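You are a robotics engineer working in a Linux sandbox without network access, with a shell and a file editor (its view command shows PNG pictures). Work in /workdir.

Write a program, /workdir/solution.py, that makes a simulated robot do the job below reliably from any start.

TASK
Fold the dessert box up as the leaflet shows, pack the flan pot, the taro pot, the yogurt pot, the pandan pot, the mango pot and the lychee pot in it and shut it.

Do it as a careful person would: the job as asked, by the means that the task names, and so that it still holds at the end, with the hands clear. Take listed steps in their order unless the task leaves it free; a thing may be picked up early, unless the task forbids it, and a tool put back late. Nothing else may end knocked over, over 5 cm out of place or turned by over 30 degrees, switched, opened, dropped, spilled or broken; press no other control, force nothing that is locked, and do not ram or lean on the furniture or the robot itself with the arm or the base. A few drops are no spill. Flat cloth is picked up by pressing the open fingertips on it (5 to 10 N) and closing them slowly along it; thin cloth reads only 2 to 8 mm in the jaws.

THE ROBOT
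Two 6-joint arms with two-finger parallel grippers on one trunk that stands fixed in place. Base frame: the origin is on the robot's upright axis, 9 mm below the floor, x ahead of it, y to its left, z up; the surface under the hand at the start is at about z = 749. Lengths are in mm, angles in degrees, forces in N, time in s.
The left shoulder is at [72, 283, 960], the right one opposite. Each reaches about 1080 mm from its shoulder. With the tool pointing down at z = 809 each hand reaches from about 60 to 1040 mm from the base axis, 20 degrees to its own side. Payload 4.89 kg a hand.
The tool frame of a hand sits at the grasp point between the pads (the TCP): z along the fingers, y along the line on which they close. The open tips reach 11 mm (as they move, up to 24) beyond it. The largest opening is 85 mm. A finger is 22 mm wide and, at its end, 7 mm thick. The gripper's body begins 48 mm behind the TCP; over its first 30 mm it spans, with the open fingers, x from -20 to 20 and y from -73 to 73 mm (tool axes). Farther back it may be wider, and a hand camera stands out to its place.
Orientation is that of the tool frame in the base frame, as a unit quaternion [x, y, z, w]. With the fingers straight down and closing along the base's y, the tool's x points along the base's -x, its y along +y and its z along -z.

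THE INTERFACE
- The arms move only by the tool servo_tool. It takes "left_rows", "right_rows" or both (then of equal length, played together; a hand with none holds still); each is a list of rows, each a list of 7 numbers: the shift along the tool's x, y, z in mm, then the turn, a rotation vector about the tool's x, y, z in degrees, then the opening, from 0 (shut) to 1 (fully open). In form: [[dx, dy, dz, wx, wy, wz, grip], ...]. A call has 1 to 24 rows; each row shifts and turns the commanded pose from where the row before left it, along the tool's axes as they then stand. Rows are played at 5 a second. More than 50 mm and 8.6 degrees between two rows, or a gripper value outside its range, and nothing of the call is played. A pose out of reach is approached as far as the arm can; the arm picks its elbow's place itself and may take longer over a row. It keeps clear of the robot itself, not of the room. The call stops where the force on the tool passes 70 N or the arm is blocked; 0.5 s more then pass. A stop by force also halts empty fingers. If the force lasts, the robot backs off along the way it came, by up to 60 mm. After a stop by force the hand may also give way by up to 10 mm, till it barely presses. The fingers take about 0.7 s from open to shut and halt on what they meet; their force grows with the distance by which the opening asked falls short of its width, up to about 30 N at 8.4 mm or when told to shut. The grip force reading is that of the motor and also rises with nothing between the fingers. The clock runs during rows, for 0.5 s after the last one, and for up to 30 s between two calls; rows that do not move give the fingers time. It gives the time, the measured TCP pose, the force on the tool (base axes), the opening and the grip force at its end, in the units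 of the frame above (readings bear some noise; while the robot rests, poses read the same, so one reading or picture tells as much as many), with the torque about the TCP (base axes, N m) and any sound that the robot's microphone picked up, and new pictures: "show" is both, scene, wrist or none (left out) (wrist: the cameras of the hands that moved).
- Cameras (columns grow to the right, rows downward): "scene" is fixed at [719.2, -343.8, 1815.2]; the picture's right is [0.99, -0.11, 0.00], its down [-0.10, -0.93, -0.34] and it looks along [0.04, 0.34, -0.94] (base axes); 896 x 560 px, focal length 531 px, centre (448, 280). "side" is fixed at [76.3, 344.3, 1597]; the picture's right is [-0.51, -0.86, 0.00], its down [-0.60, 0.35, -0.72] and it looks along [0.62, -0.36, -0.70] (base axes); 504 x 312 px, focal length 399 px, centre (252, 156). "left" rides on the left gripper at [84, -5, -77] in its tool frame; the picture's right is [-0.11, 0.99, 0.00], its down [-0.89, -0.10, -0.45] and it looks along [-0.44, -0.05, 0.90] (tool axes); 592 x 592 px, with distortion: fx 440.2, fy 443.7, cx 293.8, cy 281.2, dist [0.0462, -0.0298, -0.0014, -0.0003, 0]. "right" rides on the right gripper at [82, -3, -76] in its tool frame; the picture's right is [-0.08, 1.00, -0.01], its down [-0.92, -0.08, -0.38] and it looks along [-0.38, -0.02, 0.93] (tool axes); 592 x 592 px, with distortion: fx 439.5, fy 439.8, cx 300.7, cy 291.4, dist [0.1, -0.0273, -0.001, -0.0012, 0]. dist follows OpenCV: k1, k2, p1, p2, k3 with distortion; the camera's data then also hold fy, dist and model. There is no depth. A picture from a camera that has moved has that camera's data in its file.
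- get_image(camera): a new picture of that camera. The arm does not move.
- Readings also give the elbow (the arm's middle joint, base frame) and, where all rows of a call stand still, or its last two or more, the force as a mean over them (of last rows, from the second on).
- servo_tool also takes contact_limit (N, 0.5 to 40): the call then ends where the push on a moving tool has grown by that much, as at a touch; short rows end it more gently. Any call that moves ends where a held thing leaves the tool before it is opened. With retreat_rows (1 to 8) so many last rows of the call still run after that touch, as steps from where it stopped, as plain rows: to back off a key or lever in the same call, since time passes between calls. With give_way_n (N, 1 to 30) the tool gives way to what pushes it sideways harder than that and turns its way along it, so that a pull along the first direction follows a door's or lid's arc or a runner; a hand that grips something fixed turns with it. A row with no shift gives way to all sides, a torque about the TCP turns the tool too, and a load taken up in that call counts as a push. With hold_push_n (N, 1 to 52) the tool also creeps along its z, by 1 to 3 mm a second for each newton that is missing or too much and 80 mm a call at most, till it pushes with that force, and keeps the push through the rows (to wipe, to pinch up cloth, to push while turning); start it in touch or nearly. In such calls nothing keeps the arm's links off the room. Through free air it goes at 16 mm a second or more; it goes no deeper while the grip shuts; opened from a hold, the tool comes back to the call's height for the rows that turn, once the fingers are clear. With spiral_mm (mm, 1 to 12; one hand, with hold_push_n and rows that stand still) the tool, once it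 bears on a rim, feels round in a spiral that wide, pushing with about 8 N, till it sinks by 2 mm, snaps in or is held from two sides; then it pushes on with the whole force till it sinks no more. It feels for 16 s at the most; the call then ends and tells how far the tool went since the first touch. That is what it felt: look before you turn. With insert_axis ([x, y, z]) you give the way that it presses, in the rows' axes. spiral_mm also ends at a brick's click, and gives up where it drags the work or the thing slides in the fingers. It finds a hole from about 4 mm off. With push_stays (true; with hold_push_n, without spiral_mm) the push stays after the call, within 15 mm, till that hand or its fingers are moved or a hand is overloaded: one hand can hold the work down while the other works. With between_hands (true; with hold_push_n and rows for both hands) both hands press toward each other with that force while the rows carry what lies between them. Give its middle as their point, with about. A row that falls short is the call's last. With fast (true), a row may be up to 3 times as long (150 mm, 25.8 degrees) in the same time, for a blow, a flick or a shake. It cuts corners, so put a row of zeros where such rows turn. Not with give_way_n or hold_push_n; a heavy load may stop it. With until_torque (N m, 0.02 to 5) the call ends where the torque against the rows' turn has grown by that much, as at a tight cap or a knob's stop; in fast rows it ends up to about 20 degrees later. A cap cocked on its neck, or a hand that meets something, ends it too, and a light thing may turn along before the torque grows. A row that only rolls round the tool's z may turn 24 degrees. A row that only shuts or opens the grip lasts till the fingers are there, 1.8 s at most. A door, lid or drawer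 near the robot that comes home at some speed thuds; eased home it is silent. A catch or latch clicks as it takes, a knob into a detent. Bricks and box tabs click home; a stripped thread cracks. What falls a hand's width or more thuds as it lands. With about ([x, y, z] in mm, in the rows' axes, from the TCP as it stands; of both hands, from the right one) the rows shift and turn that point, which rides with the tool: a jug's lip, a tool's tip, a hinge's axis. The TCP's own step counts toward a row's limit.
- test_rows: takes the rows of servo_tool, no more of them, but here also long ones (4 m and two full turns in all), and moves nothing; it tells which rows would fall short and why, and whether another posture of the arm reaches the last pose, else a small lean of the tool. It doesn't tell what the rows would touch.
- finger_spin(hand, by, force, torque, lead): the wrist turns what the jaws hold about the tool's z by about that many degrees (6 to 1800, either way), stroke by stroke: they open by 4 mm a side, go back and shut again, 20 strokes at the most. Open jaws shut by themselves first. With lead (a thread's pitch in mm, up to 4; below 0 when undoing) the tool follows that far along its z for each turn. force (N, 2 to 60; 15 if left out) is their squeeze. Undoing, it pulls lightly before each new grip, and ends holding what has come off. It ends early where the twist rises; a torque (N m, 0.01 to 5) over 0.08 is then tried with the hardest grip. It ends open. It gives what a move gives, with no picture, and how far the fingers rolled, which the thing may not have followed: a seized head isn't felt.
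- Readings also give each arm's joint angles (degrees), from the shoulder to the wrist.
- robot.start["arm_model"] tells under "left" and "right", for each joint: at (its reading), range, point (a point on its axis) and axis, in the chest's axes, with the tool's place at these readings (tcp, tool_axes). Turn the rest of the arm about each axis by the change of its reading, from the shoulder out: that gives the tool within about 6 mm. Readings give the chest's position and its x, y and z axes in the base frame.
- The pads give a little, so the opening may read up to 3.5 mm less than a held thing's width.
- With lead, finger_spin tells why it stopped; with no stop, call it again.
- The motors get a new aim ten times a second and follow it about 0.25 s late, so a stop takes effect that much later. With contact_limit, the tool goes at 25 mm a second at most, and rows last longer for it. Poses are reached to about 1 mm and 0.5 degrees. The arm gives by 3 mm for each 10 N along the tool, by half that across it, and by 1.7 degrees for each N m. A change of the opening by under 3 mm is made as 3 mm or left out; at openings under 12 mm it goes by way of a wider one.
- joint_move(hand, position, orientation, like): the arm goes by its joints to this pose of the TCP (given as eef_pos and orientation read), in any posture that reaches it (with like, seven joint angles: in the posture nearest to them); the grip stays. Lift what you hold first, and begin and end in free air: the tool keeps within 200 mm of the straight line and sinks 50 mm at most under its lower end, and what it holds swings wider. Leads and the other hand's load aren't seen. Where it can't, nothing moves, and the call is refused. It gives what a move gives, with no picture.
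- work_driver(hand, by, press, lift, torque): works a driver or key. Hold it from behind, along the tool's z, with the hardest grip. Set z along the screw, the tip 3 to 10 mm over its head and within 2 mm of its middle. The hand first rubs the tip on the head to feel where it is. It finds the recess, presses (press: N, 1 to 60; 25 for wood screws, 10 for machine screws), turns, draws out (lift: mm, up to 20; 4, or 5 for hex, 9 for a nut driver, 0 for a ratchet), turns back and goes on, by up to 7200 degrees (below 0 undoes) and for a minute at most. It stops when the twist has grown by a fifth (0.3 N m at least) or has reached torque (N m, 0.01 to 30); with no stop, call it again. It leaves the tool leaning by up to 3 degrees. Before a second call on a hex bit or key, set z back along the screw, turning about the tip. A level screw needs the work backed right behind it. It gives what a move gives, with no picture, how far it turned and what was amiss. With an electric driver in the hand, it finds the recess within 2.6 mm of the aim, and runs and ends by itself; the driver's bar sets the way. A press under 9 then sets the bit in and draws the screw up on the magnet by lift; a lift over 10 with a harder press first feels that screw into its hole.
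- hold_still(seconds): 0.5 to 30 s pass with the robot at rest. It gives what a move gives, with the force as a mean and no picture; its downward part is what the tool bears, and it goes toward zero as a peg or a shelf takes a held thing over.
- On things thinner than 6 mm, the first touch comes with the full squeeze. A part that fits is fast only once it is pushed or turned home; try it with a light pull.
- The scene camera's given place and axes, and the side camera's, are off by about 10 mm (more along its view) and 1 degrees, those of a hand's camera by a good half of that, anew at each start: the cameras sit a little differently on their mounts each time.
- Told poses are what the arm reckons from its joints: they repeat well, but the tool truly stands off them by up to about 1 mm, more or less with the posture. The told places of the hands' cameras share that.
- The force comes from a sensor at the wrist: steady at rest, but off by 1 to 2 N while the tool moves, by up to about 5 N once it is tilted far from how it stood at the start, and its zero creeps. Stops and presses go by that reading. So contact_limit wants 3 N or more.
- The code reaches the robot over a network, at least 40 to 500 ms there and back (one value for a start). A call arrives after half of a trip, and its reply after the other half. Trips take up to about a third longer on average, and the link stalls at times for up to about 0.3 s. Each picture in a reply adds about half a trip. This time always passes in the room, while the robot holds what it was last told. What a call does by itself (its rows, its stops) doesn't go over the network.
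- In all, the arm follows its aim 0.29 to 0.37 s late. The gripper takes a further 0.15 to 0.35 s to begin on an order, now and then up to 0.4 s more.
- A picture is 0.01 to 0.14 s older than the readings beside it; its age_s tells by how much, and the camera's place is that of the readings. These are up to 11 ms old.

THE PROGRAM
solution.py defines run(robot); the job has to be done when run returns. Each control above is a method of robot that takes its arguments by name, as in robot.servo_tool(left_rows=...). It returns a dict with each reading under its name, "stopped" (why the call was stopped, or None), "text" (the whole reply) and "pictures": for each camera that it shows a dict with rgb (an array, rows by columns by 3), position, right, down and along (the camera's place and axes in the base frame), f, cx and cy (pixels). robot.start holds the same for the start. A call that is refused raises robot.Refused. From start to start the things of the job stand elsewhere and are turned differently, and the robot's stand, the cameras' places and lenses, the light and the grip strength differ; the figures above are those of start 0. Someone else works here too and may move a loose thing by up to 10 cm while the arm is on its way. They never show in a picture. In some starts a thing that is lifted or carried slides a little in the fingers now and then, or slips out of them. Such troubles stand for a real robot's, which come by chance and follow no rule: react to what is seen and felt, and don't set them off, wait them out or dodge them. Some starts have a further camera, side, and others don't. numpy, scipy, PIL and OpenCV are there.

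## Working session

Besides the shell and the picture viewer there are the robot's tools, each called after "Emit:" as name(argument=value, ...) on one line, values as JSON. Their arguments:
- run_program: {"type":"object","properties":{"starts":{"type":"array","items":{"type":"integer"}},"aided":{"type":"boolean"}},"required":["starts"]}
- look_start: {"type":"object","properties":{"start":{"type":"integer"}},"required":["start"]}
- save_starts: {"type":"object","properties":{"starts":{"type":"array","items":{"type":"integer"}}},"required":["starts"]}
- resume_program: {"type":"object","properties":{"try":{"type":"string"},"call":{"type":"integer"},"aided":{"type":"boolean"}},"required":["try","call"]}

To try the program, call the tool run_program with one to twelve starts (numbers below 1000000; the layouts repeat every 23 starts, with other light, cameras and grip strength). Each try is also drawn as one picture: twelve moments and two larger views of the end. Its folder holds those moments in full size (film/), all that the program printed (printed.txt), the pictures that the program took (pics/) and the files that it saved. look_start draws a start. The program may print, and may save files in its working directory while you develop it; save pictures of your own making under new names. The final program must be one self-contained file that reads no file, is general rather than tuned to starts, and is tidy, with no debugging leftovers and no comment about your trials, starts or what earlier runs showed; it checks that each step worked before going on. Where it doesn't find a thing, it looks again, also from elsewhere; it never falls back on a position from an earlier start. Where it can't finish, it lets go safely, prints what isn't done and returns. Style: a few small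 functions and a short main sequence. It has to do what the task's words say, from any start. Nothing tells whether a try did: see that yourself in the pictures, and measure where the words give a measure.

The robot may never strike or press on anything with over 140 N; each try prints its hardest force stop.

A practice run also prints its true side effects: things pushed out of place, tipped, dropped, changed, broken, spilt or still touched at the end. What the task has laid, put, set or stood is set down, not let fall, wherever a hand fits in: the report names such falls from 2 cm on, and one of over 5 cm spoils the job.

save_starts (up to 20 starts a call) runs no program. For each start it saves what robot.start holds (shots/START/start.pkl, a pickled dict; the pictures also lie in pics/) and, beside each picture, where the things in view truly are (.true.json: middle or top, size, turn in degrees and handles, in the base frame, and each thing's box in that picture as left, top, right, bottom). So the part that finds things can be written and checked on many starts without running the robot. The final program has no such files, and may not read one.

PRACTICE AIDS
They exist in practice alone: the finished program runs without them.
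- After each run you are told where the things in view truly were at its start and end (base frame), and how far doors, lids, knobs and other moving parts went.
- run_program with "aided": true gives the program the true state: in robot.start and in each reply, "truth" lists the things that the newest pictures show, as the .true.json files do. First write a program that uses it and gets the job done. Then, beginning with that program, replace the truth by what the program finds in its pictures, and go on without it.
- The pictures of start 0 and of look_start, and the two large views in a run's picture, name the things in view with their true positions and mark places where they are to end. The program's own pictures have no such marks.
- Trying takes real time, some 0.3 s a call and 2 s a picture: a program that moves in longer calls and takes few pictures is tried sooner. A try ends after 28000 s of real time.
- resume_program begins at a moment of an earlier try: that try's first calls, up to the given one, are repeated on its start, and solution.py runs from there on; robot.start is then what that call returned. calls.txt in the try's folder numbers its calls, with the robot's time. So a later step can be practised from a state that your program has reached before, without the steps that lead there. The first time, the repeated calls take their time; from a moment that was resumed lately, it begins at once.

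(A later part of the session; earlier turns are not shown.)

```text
truly, at the start (base frame, mm): dessert box middle [824.0, -179.0, 732.0], turned 140.0 degrees; flan pot middle [848.0, 38.0, 744.0], turned 116.0 degrees; dessert box inside top [823.0, -180.0, 734.0], turned 140.0 degrees; taro pot middle [723.0, 49.0, 744.0], turned -121.0 degrees; yogurt pot middle [857.0, -574.0, 744.0], turned -102.0 degrees; pandan pot middle [714.0, -612.0, 744.0], turned 4.0 degrees; mango pot middle [972.0, 4.0, 744.0], turned 39.0 degrees; lychee pot middle [685.0, -525.0, 744.0], turned 78.0 degrees; dessert box lid flap middle [638.0, -397.0, 732.0], turned to 0.0 degrees (shut 90.0, open 0.0); dessert box lid middle [697.0, -328.0, 732.0], turned to -0.0 degrees (shut 90.0, open 0.0); dessert box left lid wing middle [786.0, -408.0, 732.0], turned to 0.0 degrees (shut 90.0, open 0.0); dessert box right side middle [724.0, -94.0, 732.0], turned to 0.0 degrees (shut 90.0, open 0.0); dessert box right front ear middle [790.0, -16.0, 732.0], turned to -0.0 degrees (shut 90.0, open 0.0); dessert box right lid wing middle [603.0, -253.0, 732.0], turned to 0.0 degrees (shut 90.0, open 0.0); dessert box right back ear middle [659.0, -170.0, 732.0], turned to 0.0 degrees (shut 90.0, open 0.0); dessert box back wall middle [759.0, -255.0, 732.0], turned to -0.0 degrees (shut 90.0, open 0.0)
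truly, at the end (base frame, mm): dessert box middle [730.0, -63.0, 732.0], turned 90.0 degrees; flan pot middle [756.0, -6.0, 747.0], turned 141.0 degrees; dessert box inside top [729.0, -63.0, 734.0], turned 90.0 degrees; taro pot middle [750.0, -62.0, 747.0], turned -77.0 degrees; yogurt pot middle [747.0, -117.0, 747.0], turned -102.0 degrees; pandan pot middle [693.0, -115.0, 747.0], turned 3.0 degrees; mango pot middle [699.0, -5.0, 747.0], turned 87.0 degrees; lychee pot middle [702.0, -62.0, 747.0], turned -32.0 degrees; dessert box left lid wing middle [725.0, -162.0, 765.0], turned to 91.3 degrees (shut 90.0, open 0.0); dessert box left side middle [729.0, -167.0, 759.0], turned to 90.6 degrees (shut 90.0, open 0.0); dessert box left back ear middle [659.0, -137.0, 759.0], turned to 89.5 degrees (shut 90.0, open 0.0)
truly, parts that move: dessert box lid flap turns from 90 (shut) to 0 (open) degrees: 0 at the start, -0.4 to 105.1 on the way, 87 at the end; dessert box lid turns from 90 (shut) to 0 (open) degrees: -0 at the start, -0.3 to 92.7 on the way, 92.7 at the end; dessert box left lid wing turns from 90 (shut) to 0 (open) degrees: 0 at the start, 0 to 158.7 on the way, 91.3 at the end; dessert box right side turns from 90 (shut) to 0 (open) degrees: 0 at the start, 0 to 160.7 on the way, 90.5 at the end; dessert box right front ear turns from 90 (shut) to 0 (open) degrees: -0 at the start, -77.6 to 172 on the way, 89.6 at the end; dessert box right lid wing turns from 90 (shut) to 0 (open) degrees: 0 at the start, 0 to 159.1 on the way, 91.5 at the end; dessert box right back ear turns from 90 (shut) to 0 (open) degrees: 0 at the start, -77.5 to 172 on the way, 89.5 at the end; dessert box back wall turns from 90 (shut) to 0 (open) degrees: -0 at the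 start, -0.3 to 90.6 on the way, 87.6 at the end

start 153: the program ran to its end; ended at 908 s after 362 calls; force stops 0; side effects: none; picture: runs/056_start153/film.png
truly, at the start (base frame, mm): dessert box middle [829.0, -3.0, 738.0], turned 143.0 degrees; flan pot middle [775.0, 369.0, 748.0], turned 82.0 degrees; dessert box inside top [828.0, -4.0, 739.0], turned 143.0 degrees; taro pot middle [852.0, 356.0, 748.0], turned -80.0 degrees; yogurt pot middle [717.0, -452.0, 748.0], turned -135.0 degrees; pandan pot middle [649.0, 320.0, 748.0], turned -95.0 degrees; mango pot middle [911.0, -429.0, 748.0], turned -175.0 degrees; lychee pot middle [763.0, -323.0, 748.0], turned -116.0 degrees; dessert box lid flap middle [646.0, -241.0, 738.0], turned to 0.0 degrees (shut 90.0, open 0.0); dessert box lid middle [704.0, -166.0, 738.0], turned to 0.0 degrees (shut 90.0, open 0.0); dessert box right lid wing middle [609.0, -97.0, 738.0], turned to 0.0 degrees (shut 90.0, open 0.0); dessert box left lid wing middle [795.0, -239.0, 738.0], turned to 0.0 degrees (shut 90.0, open 0.0); dessert box back wall middle [765.0, -86.0, 738.0], turned to -0.0 degrees (shut 90.0, open 0.0); dessert box right back ear middle [663.0, -8.0, 738.0], turned to 0.0 degrees (shut 90.0, open 0.0); dessert box left back ear middle [867.0, -164.0, 738.0], turned to 0.0 degrees (shut 90.0, open 0.0); dessert box right side middle [727.0, 75.0, 738.0], turned to 0.0 degrees (shut 90.0, open 0.0)
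truly, at the end (base frame, mm): dessert box middle [688.0, -48.0, 738.0], turned 89.0 degrees; flan pot middle [661.0, 8.0, 751.0], turned 85.0 degrees; dessert box inside top [686.0, -48.0, 739.0], turned 89.0 degrees; taro pot middle [714.0, 7.0, 751.0], turned -72.0 degrees; yogurt pot middle [660.0, -47.0, 751.0], turned -133.0 degrees; pandan pot middle [711.0, -48.0, 751.0], turned 69.0 degrees; mango pot middle [708.0, -102.0, 751.0], turned -175.0 degrees; lychee pot middle [657.0, -101.0, 751.0], turned -120.0 degrees; dessert box left side middle [685.0, -149.0, 764.0], turned to 90.5 degrees (shut 90.0, open 0.0); dessert box left lid wing middle [681.0, -143.0, 770.0], turned to 95.1 degrees (shut 90.0, open 0.0); dessert box left back ear middle [611.0, -118.0, 764.0], turned to 89.9 degrees (shut 90.0, open 0.0)
truly, parts that move: dessert box lid flap turns from 90 (shut) to 0 (open) degrees: 0 at the start, -0.7 to 105.7 on the way, 87.2 at the end; dessert box lid turns from 90 (shut) to 0 (open) degrees: 0 at the start, -0.3 to 92.5 on the way, 92.5 at the end; dessert box right lid wing turns from 90 (shut) to 0 (open) degrees: 0 at the start, 0 to 159.4 on the way, 93 at the end; dessert box left lid wing turns from 90 (shut) to 0 (open) degrees: 0 at the start, 0 to 162.8 on the way, 95.1 at the end; dessert box back wall turns from 90 (shut) to 0 (open) degrees: -0 at the start, -0.4 to 90.5 on the way, 87.6 at the end; dessert box right back ear turns from 90 (shut) to 0 (open) degrees: 0 at the start, -76.7 to 172 on the way, 90.1 at the end; dessert box left back ear turns from 90 (shut) to 0 (open) degrees: 0 at the start, -42.5 to 172 on the way, 89.9 at the end; dessert box right side turns from 90 (shut) to 0 (open) degrees: 0 at the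 start, 0 to 160.4 on the way, 90.6 at the end

start 154: the program ran to its end; ended at 882 s after 376 calls; force stops 0; side effects: none; picture: runs/056_start154/film.png
truly, at the start (base frame, mm): dessert box middle [747.0, -94.0, 734.0], turned -161.0 degrees; flan pot middle [605.0, -422.0, 745.0], turned 167.0 degrees; dessert box inside top [748.0, -96.0, 735.0], turned -161.0 degrees; taro pot middle [889.0, 205.0, 745.0], turned 21.0 degrees; yogurt pot middle [734.0, -516.0, 745.0], turned -179.0 degrees; pandan pot middle [940.0, -431.0, 745.0], turned -54.0 degrees; mango pot middle [919.0, 66.0, 745.0], turned -117.0 degrees; lychee pot middle [776.0, 153.0, 745.0], turned -161.0 degrees; dessert box inner wall middle [693.0, 63.0, 734.0], turned to -0.0 degrees (shut 90.0, open 0.0); dessert box wall top middle [702.0, 35.0, 734.0], turned to -0.0 degrees (shut 90.0, open 0.0); dessert box front wall middle [712.0, 7.0, 734.0], turned to -0.0 degrees (shut 90.0, open 0.0); dessert box right front ear middle [603.0, -34.0, 734.0], turned to -0.0 degrees (shut 90.0, open 0.0); dessert box left front ear middle [823.0, 43.0, 734.0], turned to -0.0 degrees (shut 90.0, open 0.0); dessert box right lid wing middle [717.0, -330.0, 734.0], turned to 0.0 degrees (shut 90.0, open 0.0); dessert box right back ear middle [672.0, -233.0, 734.0], turned to 0.0 degrees (shut 90.0, open 0.0); dessert box right side middle [637.0, -133.0, 734.0], turned to 0.0 degrees (shut 90.0, open 0.0)
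truly, at the end (base frame, mm): dessert box middle [672.0, -90.0, 734.0], turned 80.0 degrees; flan pot middle [644.0, -86.0, 748.0], turned 167.0 degrees; dessert box inside top [670.0, -89.0, 735.0], turned 80.0 degrees; taro pot middle [692.0, -95.0, 748.0], turned 0.0 degrees; yogurt pot middle [632.0, -136.0, 748.0], turned 178.0 degrees; pandan pot middle [683.0, -145.0, 748.0], turned -59.0 degrees; mango pot middle [652.0, -35.0, 748.0], turned -110.0 degrees; lychee pot middle [705.0, -44.0, 748.0], turned -162.0 degrees; dessert box left side middle [656.0, -178.0, 761.0], turned to 90.6 degrees (shut 90.0, open 0.0); dessert box left lid wing middle [652.0, -173.0, 765.0], turned to 91.9 degrees (shut 90.0, open 0.0); dessert box left back ear middle [585.0, -136.0, 760.0], turned to 89.7 degrees (shut 90.0, open 0.0); dessert box left front ear middle [737.0, -165.0, 760.0], turned to 89.6 degrees (shut 90.0, open 0.0)
truly, parts that move: dessert box inner wall turns from 90 (shut) to 0 (open) degrees: -0 at the start, -0 to 100.3 on the way, 90.4 at the end; dessert box wall top turns from 90 (shut) to 0 (open) degrees: -0 at the start, -0 to 98.4 on the way, 88.8 at the end; dessert box front wall turns from 90 (shut) to 0 (open) degrees: -0 at the start, -0.3 to 90.6 on the way, 89.5 at the end; dessert box right front ear turns from 90 (shut) to 0 (open) degrees: -0 at the start, -77.3 to 172 on the way, 89.6 at the end; dessert box left front ear turns from 90 (shut) to 0 (open) degrees: -0 at the start, -76.9 to 172 on the way, 89.6 at the end; dessert box right lid wing turns from 90 (shut) to 0 (open) degrees: 0 at the start, 0 to 159.1 on the way, 92.2 at the end; dessert box right back ear turns from 90 (shut) to 0 (open) degrees: 0 at the start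, -77.2 to 172 on the way, 89.7 at the end; dessert box right side turns from 90 (shut) to 0 (open) degrees: 0 at the start, 0 to 160.6 on the way, 90.6 at the end

start 155: the program ran to its end; ended at 449 s after 195 calls; force stops 2, the hardest at 81 N; side effects: none; picture: runs/056_start155/film.png
truly, at the start (base frame, mm): dessert box middle [790.0, 76.0, 747.0], turned 161.0 degrees; flan pot middle [1067.0, 394.0, 756.0], turned 13.0 degrees; dessert box inside top [789.0, 74.0, 748.0], turned 161.0 degrees; taro pot middle [721.0, -320.0, 756.0], turned -130.0 degrees; yogurt pot middle [922.0, 417.0, 756.0], turned 25.0 degrees; pandan pot middle [750.0, 382.0, 756.0], turned -35.0 degrees; mango pot middle [840.0, -314.0, 756.0], turned 169.0 degrees; lychee pot middle [997.0, -287.0, 756.0], turned -131.0 degrees; dessert box right front ear middle [699.0, 213.0, 747.0], turned to -0.0 degrees (shut 90.0, open 0.0); dessert box inner wall middle [843.0, 228.0, 747.0], turned to -0.0 degrees (shut 90.0, open 0.0); dessert box wall top middle [833.0, 199.0, 747.0], turned to -0.0 degrees (shut 90.0, open 0.0); dessert box front wall middle [823.0, 170.0, 747.0], turned to -0.0 degrees (shut 90.0, open 0.0); dessert box right side middle [666.0, 119.0, 747.0], turned to 0.0 degrees (shut 90.0, open 0.0); dessert box right lid wing middle [611.0, -71.0, 747.0], turned to 0.0 degrees (shut 90.0, open 0.0); dessert box lid flap middle [696.0, -192.0, 747.0], turned to 0.0 degrees (shut 90.0, open 0.0); dessert box lid middle [726.0, -107.0, 747.0], turned to -0.0 degrees (shut 90.0, open 0.0)
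truly, at the end (base frame, mm): dessert box middle [727.0, 20.0, 747.0], turned -86.0 degrees; flan pot middle [876.0, 340.0, 756.0], turned 9.0 degrees; dessert box inside top [729.0, 20.0, 748.0], turned -86.0 degrees; taro pot middle [721.0, -320.0, 756.0], turned -130.0 degrees; yogurt pot middle [885.0, 427.0, 756.0], turned 26.0 degrees; pandan pot middle [750.0, 382.0, 756.0], turned -35.0 degrees; mango pot middle [840.0, -314.0, 756.0], turned 169.0 degrees; lychee pot middle [884.0, -395.0, 756.0], turned -137.0 degrees
truly, parts that move: dessert box right front ear turns from 90 (shut) to 0 (open) degrees: -0 at the start, -72.3 to 172 on the way, 87.7 at the end; dessert box inner wall turns from 90 (shut) to 0 (open) degrees: -0 at the start, -0.2 to 114.8 on the way, 51.2 at the end; dessert box wall top turns from 90 (shut) to 0 (open) degrees: -0 at the start, -0 to 74.2 on the way, 34.1 at the end; dessert box front wall turns from 90 (shut) to 0 (open) degrees: -0 at the start, -0.1 to 91.4 on the way, 4.9 at the end; dessert box right side turns from 90 (shut) to 0 (open) degrees: 0 at the start, 0 to 159 on the way, 90.6 at the end; dessert box right lid wing turns from 90 (shut) to 0 (open) degrees: 0 at the start, 0 to 0.1 on the way, 0.1 at the end; dessert box lid flap turns from 90 (shut) to 0 (open) degrees: 0 at the start, 0 to 0 on the way, 0 at the end; dessert box lid turns from 90 (shut) to 0 (open) degrees: -0 at the start, -0 to 0.2 on the way, 0 at the end
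Not done: fold the box, pack the pots, shut the lid (the inner wall's tabs did not click).

start 156: the program ran to its end; ended at 925 s after 376 calls; force stops 0; side effects: none; picture: runs/056_start156/film.png
truly, at the start (base frame, mm): dessert box middle [782.0, 43.0, 740.0], turned -163.0 degrees; flan pot middle [664.0, -397.0, 750.0], turned 167.0 degrees; dessert box inside top [782.0, 41.0, 742.0], turned -163.0 degrees; taro pot middle [749.0, 408.0, 750.0], turned 13.0 degrees; yogurt pot middle [977.0, -420.0, 750.0], turned -146.0 degrees; pandan pot middle [918.0, 249.0, 750.0], turned 143.0 degrees; mango pot middle [702.0, -296.0, 750.0], turned -9.0 degrees; lychee pot middle [914.0, 380.0, 750.0], turned -174.0 degrees; dessert box right front ear middle [633.0, 105.0, 740.0], turned to -0.0 degrees (shut 90.0, open 0.0); dessert box inner wall middle [734.0, 196.0, 740.0], turned to -0.0 degrees (shut 90.0, open 0.0); dessert box wall top middle [742.0, 169.0, 740.0], turned to -0.0 degrees (shut 90.0, open 0.0); dessert box front wall middle [751.0, 141.0, 740.0], turned to -0.0 degrees (shut 90.0, open 0.0); dessert box right side middle [664.0, 6.0, 740.0], turned to 0.0 degrees (shut 90.0, open 0.0); dessert box left front ear middle [868.0, 179.0, 740.0], turned to -0.0 degrees (shut 90.0, open 0.0); dessert box right lid wing middle [736.0, -185.0, 740.0], turned to 0.0 degrees (shut 90.0, open 0.0); dessert box left side middle [899.0, 80.0, 740.0], turned to 0.0 degrees (shut 90.0, open 0.0)
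truly, at the end (base frame, mm): dessert box middle [741.0, 25.0, 740.0], turned 87.0 degrees; flan pot middle [708.0, -26.0, 753.0], turned 15.0 degrees; taro pot middle [764.0, 23.0, 753.0], turned 15.0 degrees; yogurt pot middle [758.0, -29.0, 753.0], turned -144.0 degrees; pandan pot middle [767.0, 77.0, 753.0], turned 163.0 degrees; mango pot middle [713.0, 27.0, 753.0], turned -38.0 degrees; lychee pot middle [715.0, 82.0, 753.0], turned -130.0 degrees
truly, parts that move: dessert box right front ear turns from 90 (shut) to 0 (open) degrees: -0 at the start, -73.5 to 172 on the way, 89.6 at the end; dessert box inner wall turns from 90 (shut) to 0 (open) degrees: -0 at the start, -0 to 109.1 on the way, 91 at the end; dessert box wall top turns from 90 (shut) to 0 (open) degrees: -0 at the start, -0 to 98.6 on the way, 88.2 at the end; dessert box front wall turns from 90 (shut) to 0 (open) degrees: -0 at the start, -0.7 to 90.7 on the way, 89.4 at the end; dessert box right side turns from 90 (shut) to 0 (open) degrees: 0 at the start, 0 to 159.3 on the way, 90.6 at the end; dessert box left front ear turns from 90 (shut) to 0 (open) degrees: -0 at the start, -76.7 to 172 on the way, 89.6 at the end; dessert box right lid wing turns from 90 (shut) to 0 (open) degrees: 0 at the start, 0 to 161.2 on the way, 93.1 at the end; dessert box left side turns from 90 (shut) to 0 (open) degrees: 0 at the start, 0 to 160.3 on the way, 90.6 at the end

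start 157: the program ran to its end; ended at 947 s after 404 calls; force stops 0; side effects: none; picture: runs/056_start157/film.png
truly, at the start (base frame, mm): dessert box middle [782.0, 355.0, 743.0], turned 141.0 degrees; flan pot middle [669.0, -38.0, 754.0], turned -72.0 degrees; dessert box inside top [781.0, 354.0, 744.0], turned 141.0 degrees; taro pot middle [890.0, -47.0, 754.0], turned 21.0 degrees; yogurt pot middle [729.0, 632.0, 754.0], turned -55.0 degrees; pandan pot middle [836.0, 660.0, 754.0], turned 135.0 degrees; mango pot middle [1046.0, 450.0, 754.0], turned -168.0 degrees; lychee pot middle [728.0, -89.0, 754.0], turned 76.0 degrees; dessert box lid flap middle [586.0, 117.0, 743.0], turned to 0.0 degrees (shut 90.0, open 0.0); dessert box left lid wing middle [732.0, 119.0, 743.0], turned to 0.0 degrees (shut 90.0, open 0.0); dessert box lid middle [649.0, 193.0, 743.0], turned to -0.0 degrees (shut 90.0, open 0.0); dessert box right back ear middle [621.0, 352.0, 743.0], turned to 0.0 degrees (shut 90.0, open 0.0); dessert box right lid wing middle [560.0, 261.0, 743.0], turned to 0.0 degrees (shut 90.0, open 0.0); dessert box right side middle [687.0, 434.0, 743.0], turned to 0.0 degrees (shut 90.0, open 0.0); dessert box left back ear middle [810.0, 196.0, 743.0], turned to 0.0 degrees (shut 90.0, open 0.0); dessert box back wall middle [714.0, 272.0, 743.0], turned to -0.0 degrees (shut 90.0, open 0.0)
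truly, at the end (base frame, mm): dessert box middle [699.0, 109.0, 743.0], turned 83.0 degrees; flan pot middle [669.0, 113.0, 757.0], turned 16.0 degrees; dessert box inside top [697.0, 109.0, 744.0], turned 83.0 degrees; taro pot middle [662.0, 58.0, 757.0], turned -38.0 degrees; yogurt pot middle [677.0, 167.0, 757.0], turned 65.0 degrees; pandan pot middle [723.0, 107.0, 757.0], turned 126.0 degrees; mango pot middle [730.0, 160.0, 757.0], turned -48.0 degrees; lychee pot middle [714.0, 49.0, 757.0], turned 63.0 degrees; dessert box right back ear middle [631.0, 183.0, 771.0], turned to 89.5 degrees (shut 90.0, open 0.0); dessert box right lid wing middle [706.0, 199.0, 777.0], turned to 88.4 degrees (shut 90.0, open 0.0); dessert box right side middle [710.0, 203.0, 771.0], turned to 90.4 degrees (shut 90.0, open 0.0); dessert box back wall middle [619.0, 119.0, 771.0], turned to 87.8 degrees (shut 90.0, open 0.0); dessert box lid middle [691.0, 110.0, 799.0], turned to 92.3 degrees (shut 90.0, open 0.0)
truly, parts that move: dessert box lid flap turns from 90 (shut) to 0 (open) degrees: 0 at the start, -1.3 to 105.1 on the way, 87.5 at the end; dessert box left lid wing turns from 90 (shut) to 0 (open) degrees: 0 at the start, 0 to 158.1 on the way, 91.2 at the end; dessert box lid turns from 90 (shut) to 0 (open) degrees: -0 at the start, -0.6 to 92.3 on the way, 92.3 at the end; dessert box right back ear turns from 90 (shut) to 0 (open) degrees: 0 at the start, -73.3 to 172 on the way, 89.5 at the end; dessert box right lid wing turns from 90 (shut) to 0 (open) degrees: 0 at the start, 0 to 152.6 on the way, 88.4 at the end; dessert box right side turns from 90 (shut) to 0 (open) degrees: 0 at the start, 0 to 159.5 on the way, 90.4 at the end; dessert box left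 back ear turns from 90 (shut) to 0 (open) degrees: 0 at the start, -39.1 to 172 on the way, 89.5 at the end; dessert box back wall turns from 90 (shut) to 0 (open) degrees: -0 at the start, -0.6 to 90.5 on the way, 87.8 at the end

start 158: the program ran to its end; ended at 914 s after 402 calls; force stops 0; side effects: none; picture: runs/056_start158/film.png
truly, at the start (base frame, mm): dessert box middle [790.0, 172.0, 749.0], turned -165.0 degrees; flan pot middle [752.0, 487.0, 760.0], turned -136.0 degrees; dessert box inside top [790.0, 170.0, 750.0], turned -165.0 degrees; taro pot middle [940.0, -260.0, 760.0], turned -91.0 degrees; yogurt pot middle [885.0, 589.0, 760.0], turned 122.0 degrees; pandan pot middle [836.0, -203.0, 760.0], turned 31.0 degrees; mango pot middle [681.0, 445.0, 760.0], turned -66.0 degrees; lychee pot middle [820.0, -285.0, 760.0], turned 161.0 degrees; dessert box right front ear middle [643.0, 235.0, 749.0], turned to -0.0 degrees (shut 90.0, open 0.0); dessert box inner wall middle [749.0, 330.0, 749.0], turned to -0.0 degrees (shut 90.0, open 0.0); dessert box wall top middle [757.0, 299.0, 749.0], turned to -0.0 degrees (shut 90.0, open 0.0); dessert box front wall middle [765.0, 269.0, 749.0], turned to -0.0 degrees (shut 90.0, open 0.0); dessert box right side middle [668.0, 140.0, 749.0], turned to 0.0 degrees (shut 90.0, open 0.0); dessert box right back ear middle [692.0, 46.0, 749.0], turned to 0.0 degrees (shut 90.0, open 0.0); dessert box left front ear middle [887.0, 298.0, 749.0], turned to -0.0 degrees (shut 90.0, open 0.0); dessert box back wall middle [815.0, 75.0, 749.0], turned to -0.0 degrees (shut 90.0, open 0.0)
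truly, at the end (base frame, mm): dessert box middle [730.0, 71.0, 749.0], turned 98.0 degrees; flan pot middle [745.0, 127.0, 763.0], turned -65.0 degrees; dessert box inside top [728.0, 71.0, 750.0], turned 98.0 degrees; taro pot middle [699.0, 66.0, 763.0], turned -100.0 degrees; yogurt pot middle [693.0, 121.0, 763.0], turned -180.0 degrees; pandan pot middle [706.0, 14.0, 763.0], turned -3.0 degrees; mango pot middle [753.0, 75.0, 763.0], turned -67.0 degrees; lychee pot middle [757.0, 19.0, 763.0], turned 155.0 degrees; dessert box right lid wing middle [713.0, 163.0, 782.0], turned to 88.3 degrees (shut 90.0, open 0.0); dessert box right side middle [717.0, 168.0, 777.0], turned to 90.5 degrees (shut 90.0, open 0.0); dessert box right back ear middle [653.0, 129.0, 777.0], turned to 89.5 degrees (shut 90.0, open 0.0)
truly, parts that move: dessert box right front ear turns from 90 (shut) to 0 (open) degrees: -0 at the start, -72.8 to 172 on the way, 89.6 at the end; dessert box inner wall turns from 90 (shut) to 0 (open) degrees: -0 at the start, -0 to 99.6 on the way, 89.7 at the end; dessert box wall top turns from 90 (shut) to 0 (open) degrees: -0 at the start, -0 to 98.3 on the way, 89.6 at the end; dessert box front wall turns from 90 (shut) to 0 (open) degrees: -0 at the start, -0.3 to 91.5 on the way, 89.5 at the end; dessert box right side turns from 90 (shut) to 0 (open) degrees: 0 at the start, 0 to 159.2 on the way, 90.5 at the end; dessert box right back ear turns from 90 (shut) to 0 (open) degrees: 0 at the start, -72.3 to 172 on the way, 89.5 at the end; dessert box left front ear turns from 90 (shut) to 0 (open) degrees: -0 at the start, -70.1 to 172 on the way, 89.6 at the end; dessert box back wall turns from 90 (shut) to 0 (open) degrees: -0 at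 the start, -0.3 to 90.5 on the way, 87.9 at the end

start 159: the program ran to its end; ended at 869 s after 360 calls; force stops 0; side effects: none; picture: runs/056_start159/film.png
truly, at the start (base frame, mm): dessert box middle [777.0, -45.0, 748.0], turned -26.0 degrees; flan pot middle [927.0, 326.0, 759.0], turned 126.0 degrees; dessert box inside top [778.0, -43.0, 750.0], turned -26.0 degrees; taro pot middle [790.0, -419.0, 759.0], turned 25.0 degrees; yogurt pot middle [818.0, 340.0, 759.0], turned 95.0 degrees; pandan pot middle [777.0, 454.0, 759.0], turned -136.0 degrees; mango pot middle [885.0, -342.0, 759.0], turned 175.0 degrees; lychee pot middle [610.0, -355.0, 759.0], turned 54.0 degrees; dessert box left lid wing middle [761.0, 184.0, 748.0], turned to 0.0 degrees (shut 90.0, open 0.0); dessert box left back ear middle [709.0, 99.0, 748.0], turned to 0.0 degrees (shut 90.0, open 0.0); dessert box inner wall middle [708.0, -188.0, 748.0], turned to -0.0 degrees (shut 90.0, open 0.0); dessert box wall top middle [721.0, -162.0, 748.0], turned to -0.0 degrees (shut 90.0, open 0.0); dessert box right front ear middle [845.0, -189.0, 748.0], turned to -0.0 degrees (shut 90.0, open 0.0); dessert box front wall middle [734.0, -135.0, 748.0], turned to -0.0 degrees (shut 90.0, open 0.0); dessert box left side middle [665.0, 9.0, 748.0], turned to 0.0 degrees (shut 90.0, open 0.0); dessert box lid middle [862.0, 132.0, 748.0], turned to 0.0 degrees (shut 90.0, open 0.0)
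truly, at the end (base frame, mm): dessert box middle [673.0, 22.0, 748.0], turned 85.0 degrees; flan pot middle [646.0, 81.0, 762.0], turned 147.0 degrees; dessert box inside top [672.0, 22.0, 750.0], turned 85.0 degrees; taro pot middle [634.0, -32.0, 762.0], turned 23.0 degrees; yogurt pot middle [693.0, 20.0, 762.0], turned 96.0 degrees; pandan pot middle [703.0, 79.0, 762.0], turned -140.0 degrees; mango pot middle [690.0, -38.0, 762.0], turned 175.0 degrees; lychee pot middle [641.0, 24.0, 762.0], turned -98.0 degrees
truly, parts that move: dessert box left lid wing turns from 90 (shut) to 0 (open) degrees: 0 at the start, 0 to 157.5 on the way, 91.1 at the end; dessert box left back ear turns from 90 (shut) to 0 (open) degrees: 0 at the start, -76.8 to 172 on the way, 90.2 at the end; dessert box inner wall turns from 90 (shut) to 0 (open) degrees: -0 at the start, -0 to 105.8 on the way, 91.9 at the end; dessert box wall top turns from 90 (shut) to 0 (open) degrees: -0 at the start, -0 to 98.5 on the way, 87.3 at the end; dessert box right front ear turns from 90 (shut) to 0 (open) degrees: -0 at the start, -76.7 to 172 on the way, 89.6 at the end; dessert box front wall turns from 90 (shut) to 0 (open) degrees: -0 at the start, -0.5 to 90.6 on the way, 89.5 at the end; dessert box left side turns from 90 (shut) to 0 (open) degrees: 0 at the start, 0 to 160.3 on the way, 90.6 at the end; dessert box lid turns from 90 (shut) to 0 (open) degrees: 0 at the start, -0.3 to 93.1 on the way, 93.1 at the end

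start 160: the program ran to its end; ended at 950 s after 368 calls; force stops 0; side effects: none; picture: runs/056_start160/film.png
truly, at the start (base frame, mm): dessert box middle [775.0, -52.0, 734.0], turned 20.0 degrees; flan pot middle [716.0, 369.0, 744.0], turned -157.0 degrees; dessert box inside top [775.0, -50.0, 736.0], turned 20.0 degrees; taro pot middle [978.0, -373.0, 744.0], turned -42.0 degrees; yogurt pot middle [961.0, 237.0, 744.0], turned -3.0 degrees; pandan pot middle [909.0, 387.0, 744.0], turned 176.0 degrees; mango pot middle [778.0, -434.0, 744.0], turned -55.0 degrees; lychee pot middle [648.0, -214.0, 744.0], turned -132.0 degrees; dessert box lid flap middle [677.0, 215.0, 734.0], turned to 0.0 degrees (shut 90.0, open 0.0); dessert box lid middle [708.0, 131.0, 734.0], turned to -0.0 degrees (shut 90.0, open 0.0); dessert box right lid wing middle [814.0, 173.0, 734.0], turned to 0.0 degrees (shut 90.0, open 0.0); dessert box left lid wing middle [601.0, 95.0, 734.0], turned to 0.0 degrees (shut 90.0, open 0.0); dessert box left side middle [658.0, -95.0, 734.0], turned to 0.0 degrees (shut 90.0, open 0.0); dessert box left front ear middle [692.0, -188.0, 734.0], turned to -0.0 degrees (shut 90.0, open 0.0); dessert box back wall middle [741.0, 42.0, 734.0], turned to -0.0 degrees (shut 90.0, open 0.0); dessert box right back ear middle [858.0, 83.0, 734.0], turned to 0.0 degrees (shut 90.0, open 0.0)
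truly, at the end (base frame, mm): dessert box middle [689.0, -2.0, 734.0], turned 88.0 degrees; flan pot middle [714.0, 54.0, 747.0], turned -161.0 degrees; dessert box inside top [688.0, -2.0, 736.0], turned 88.0 degrees; taro pot middle [656.0, -58.0, 748.0], turned -72.0 degrees; yogurt pot middle [713.0, -5.0, 748.0], turned 0.0 degrees; pandan pot middle [662.0, 55.0, 747.0], turned -145.0 degrees; mango pot middle [709.0, -61.0, 748.0], turned -56.0 degrees; lychee pot middle [658.0, -1.0, 748.0], turned 177.0 degrees
truly, parts that move: dessert box lid flap turns from 90 (shut) to 0 (open) degrees: 0 at the start, -1 to 104.6 on the way, 86.6 at the end; dessert box lid turns from 90 (shut) to 0 (open) degrees: -0 at the start, -0 to 93.1 on the way, 93.1 at the end; dessert box right lid wing turns from 90 (shut) to 0 (open) degrees: 0 at the start, 0 to 162 on the way, 94.2 at the end; dessert box left lid wing turns from 90 (shut) to 0 (open) degrees: 0 at the start, 0 to 153 on the way, 88.7 at the end; dessert box left side turns from 90 (shut) to 0 (open) degrees: 0 at the start, 0 to 158.5 on the way, 90.4 at the end; dessert box left front ear turns from 90 (shut) to 0 (open) degrees: -0 at the start, -71.1 to 172 on the way, 89.6 at the end; dessert box back wall turns from 90 (shut) to 0 (open) degrees: -0 at the start, -0 to 90.5 on the way, 87.7 at the end; dessert box right back ear turns from 90 (shut) to 0 (open) degrees: 0 at the start, -39.2 to 172 on the way, 89.5 at the end
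```

```bash
cd /workdir; rm -rf tmp/src_056; cp -r src tmp/src_056; grep -n "fine\|table" runs/056_start155/log.txt | cut -c1-260; tail -n 36 runs/056_start155/log.txt | cut -c1-230; echo; grep -A14 " sweep 9" runs/051_start132/log.txt | head -16 | cut -c1-200; grep "fine" runs/051_start132/log.txt | cut -c1-260
```

```text
2:#32 t55 fine [790.   75.  745.5] 160.74 [103.2  71.7  55.8] 0.97 1.00 {'left': array([-3.1,  7.7,  7.9, -0.2, -0.2,  0.5]), 'right': array([ 5. , -6. ,  1.1, -0.5, -0.1, -0.2])}
3:#32 t55 table [639.8   0.  745.5] 3.33 [1064.  392.  840. -314.  750.  384.  720. -318.  922.  416.  994. -288.]
#94 t202 carried l [102.8  20.2  23.5] e[-0.5  0.2 -0.3] F[-0.5 -0.3  0.4] g2.9
#100 t210 locate [664.8  17.5 745.5] -86.67 [103.2  71.7  55.8] 0.92 [-1.  1.  0.]
#104 t222 hold r [41.8  7.8  3.8] e[-0.2 -0.2 14.3] F[ 0.1 -4.8 30.5] g41.9
#108 t234 sweep 157 l [-53.8 -55.   20.3] e[-1.1 -0.3  6.7] F[-4.7 -1.2 13.8] g20.3
#110 t242 pinch l [-95.1 -54.8  44.6] e[ 0.9 -0.2  1.9] F[0.4 0.8 5.7] g2.9
#115 t257 ear 1.4 l [-97.1 -43.7  23.2] e[-0.4  0.4 -0.1] F[-0.5  1.2  0.4] g16.8
#116 t258 ear l [-101.9  -43.9   24. ] e[-0.1  0.2  0.2] F[0.4 0.1 1.1] g8.0
#121 t272 ear 0.8 l [-97.7  43.9  23.5] e[-1.  -0.2  0.2] F[-0.8  0.7 -0.8] g17.3
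#122 t273 ear l [-102.5   44.1   24.1] e[-0.8 -0.   0.3] F[1.5 0.3 1.6] g8.0
   >>#124 stopped in row 3 (right hand): the held thing left the tool; the commanded pose is now the measured one
#130 t294 hold l [-42.3   8.8   2.5] e[-0.3  0.8 13. ] F[-1.  -1.9 27.2] g42.9
#134 t306 ear 1.4 r [97.1 43.7 23.4] e[ 0.4 -0.5  0.1] F[ 1.3  1.1 -0.4] g17.3
#135 t307 ear r [102.5  43.3  23.5] e[ 0.8 -0.8 -0.3] F[-0.9  0.3  0.1] g8.0
#140 t322 ear 0.7 r [ 97.7 -44.4  23.5] e[ 0.9 -0.3  0.2] F[ 0.5 -0.2  0.9] g17.6
#141 t324 ear r [102.9 -43.8  24.2] e[1.1 0.3 0.4] F[0.8 1.3 2.1] g7.7
   >>#143 stopped in row 3 (left hand): the held thing left the tool; the commanded pose is now the measured one
#150 t339 locate [666.8  17.3 745.5] -86.48 [103.2  71.7  55.8] 0.94 [0.3 1.9 0. ]
#154 t350 hold r [-14.6  62.2   5.2] e[-0.6  0.2 15.7] F[ 0.4 -4.  30.5] g41.9
#157 t363 sweep 92 l [-39.3 -47.8 115.3] e[0.7 0.  0. ] F[-2.  -1.7  0.8] g44.5
#159 t368 pinch l [-40.1 -71.2 105.6] e[-0.1  0.5  1.5] F[-0.6 -0.9  2.7] g3.2
#163 t379 over l [-39.6 -64.7  49. ] e[0.4 0.7 3.2] F[-0.5 -1.7  6.4] g71.2
#164 t381 down 180 l [-39.8 -51.9  52.8] e[0.2 1.2 3.2] F[-2.3 -2.1  6. ] g45.1
#165 t382 down 200 l [-39.5 -52.3  48.1] e[0.5 1.5 7.2] F[-3.2 -1.  13.6] g43.5
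   >>#166 stopped in row 3 (left hand): the held thing left the tool; the commanded pose is now the measured one
#168 t386 down 220 l [-39.7 -56.2  34.3] e[ 0.3 -0.1  1.6] F[0.8 1.4 4.1] g35.5
#169 t387 down 230 l [-40.2 -56.8  27.3] e[-0.2 -0.3  1.7] F[-1.5  1.8  4. ] g35.5
#170 t389 down 240 l [-39.6 -57.9  18.3] e[ 0.4 -0.3  1. ] F[-0.8  2.1  4.2] g32.8
#171 t390 down 250 l [-40.4 -60.4  14. ] e[-0.4  0.2  1.1] F[-0.3  2.4  3.5] g26.4
#172 t394 squeeze 28.8 l [-40.1 -69.9  15. ] e[-0.1 -0.2 -3. ] F[ 0.4  5.  -6.8] g9.1 r [-14.7  62.8   5.5] e[-0.7  0.8 16. ] F[-0.2 -5.  33.7] g41.6
#175 t402 press l [-39.9 -68.9  69.8] e[ 0.1 -0.7 -0. ] F[0.2 0.7 0.7] g0.0
   >>#177 stopped in row 5 (left hand): the force on the tool passed its limit at 81 N (the readings are from after the stop); the commanded pose is now the measured one
   >>#178 stopped in row 13 (left hand): the force on the tool passed its limit at 72 N (the readings are from after the stop); the commanded pose is now the measured one
#178 t408 squeeze 6.6 l [-40.  -65.7  53.3] e[0. 0. 0.] F[-2.8  0.4 12.6] g9.9 r [-13.6  66.9  17.1] e[0. 0. 0.] F[ 0.7 -1.1  4. ] g40.0
#181 t416 press l [-39.5 -69.7  64.8] e[ 0.5 -1.5 -5. ] F[-0.2  0.5  0. ] g3.2
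#184 t423 squeeze 30.7 l [-40.1 -71.7  13.2] e[-0.1 -2.  -4.8] F[ 0.4 -0.5  1.3] g4.0 r [-14.3  67.4  15.9] e[-0.7  0.5 -1.2] F[-0.  -0.4  0.1] g39.7
#187 t430 press l [-40.3 -70.6  64.7] e[-0.3 -2.4 -5.1] F[-0.2  0.6 -0.1] g3.2

#155 t410 sweep 92 l [-40.4 -48.7 115.8] e[-0.4 -0.9  0.5] F[-1.6 -2.9 -0.1] g45.2
#157 t415 pinch l [-40.1 -72.3 105.1] e[-0.1 -0.7  1.1] F[ 1.7 -2.2  1.5] g2.9
#161 t428 over l [-39.8 -65.   49. ] e[0.2 0.4 3.2] F[-0.3 -0.9  5.6] g71.5
#162 t430 down 180 l [-39.9 -53.3  52.2] e[ 0.1 -0.2  2.6] F[ 0.4 -2.3  4.1] g44.7
#163 t432 down 200 l [-39.7 -53.4  43.8] e[0.3 0.4 3.1] F[-0.5 -0.2  4.5] g42.4
#164 t434 down 220 l [-40.  -54.9  36.7] e[-0.   1.2  4.1] F[1.5 1.8 6.5] g37.2
#165 t436 down 230 l [-40.1 -55.7  29.1] e[-0.1  0.7  3.6] F[1.1 1.3 5.5] g34.3
#166 t438 down 240 l [-39.8 -56.7  20.4] e[0.2 0.8 3.1] F[1.3 1.4 4.5] g32.0
#167 t440 down 250 l [-40.2 -59.2  15.7] e[-0.2  1.4  2.8] F[0.7 1.8 4. ] g26.8
#168 t444 squeeze 21.9 l [-39.9 -68.9  18.5] e[0.1 0.8 0.5] F[0.8 2.1 0.8] g9.1 r [-13.8  63.1   5.3] e[ 0.2  1.1 15.8] F[-1.  -3.3 30.4] g42.1
   >>#171 heard: click, click
#171 t452 press l [-40.  -68.1  70.5] e[-0.   0.   0.7] F[ 0.1 -0.8 -0.6] g0.0
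   >>#172 stopped in row 3 (right hand): the held thing left the tool; the commanded pose is now the measured one
#180 t480 carried r [104.1  19.9  23.8] e[ 0.8 -0.1  0. ] F[-1.6 -0.1  0.3] g2.9
#189 t508 carried l [103.7  20.3  24.5] e[0.3 0.3 0.7] F[-0.1  1.1  0. ] g2.9
--
#32 t68 fine [789.2  75.4 745.6] 160.68 [103.3  71.7  55.8] 1.00 1.00 {'left': array([ 7. ,  0.8,  3.7,  0.3, -0.2,  0.1]), 'right': array([-1.1, -1.6, -0.9, -0.5, -0.3,  0.1])}
```

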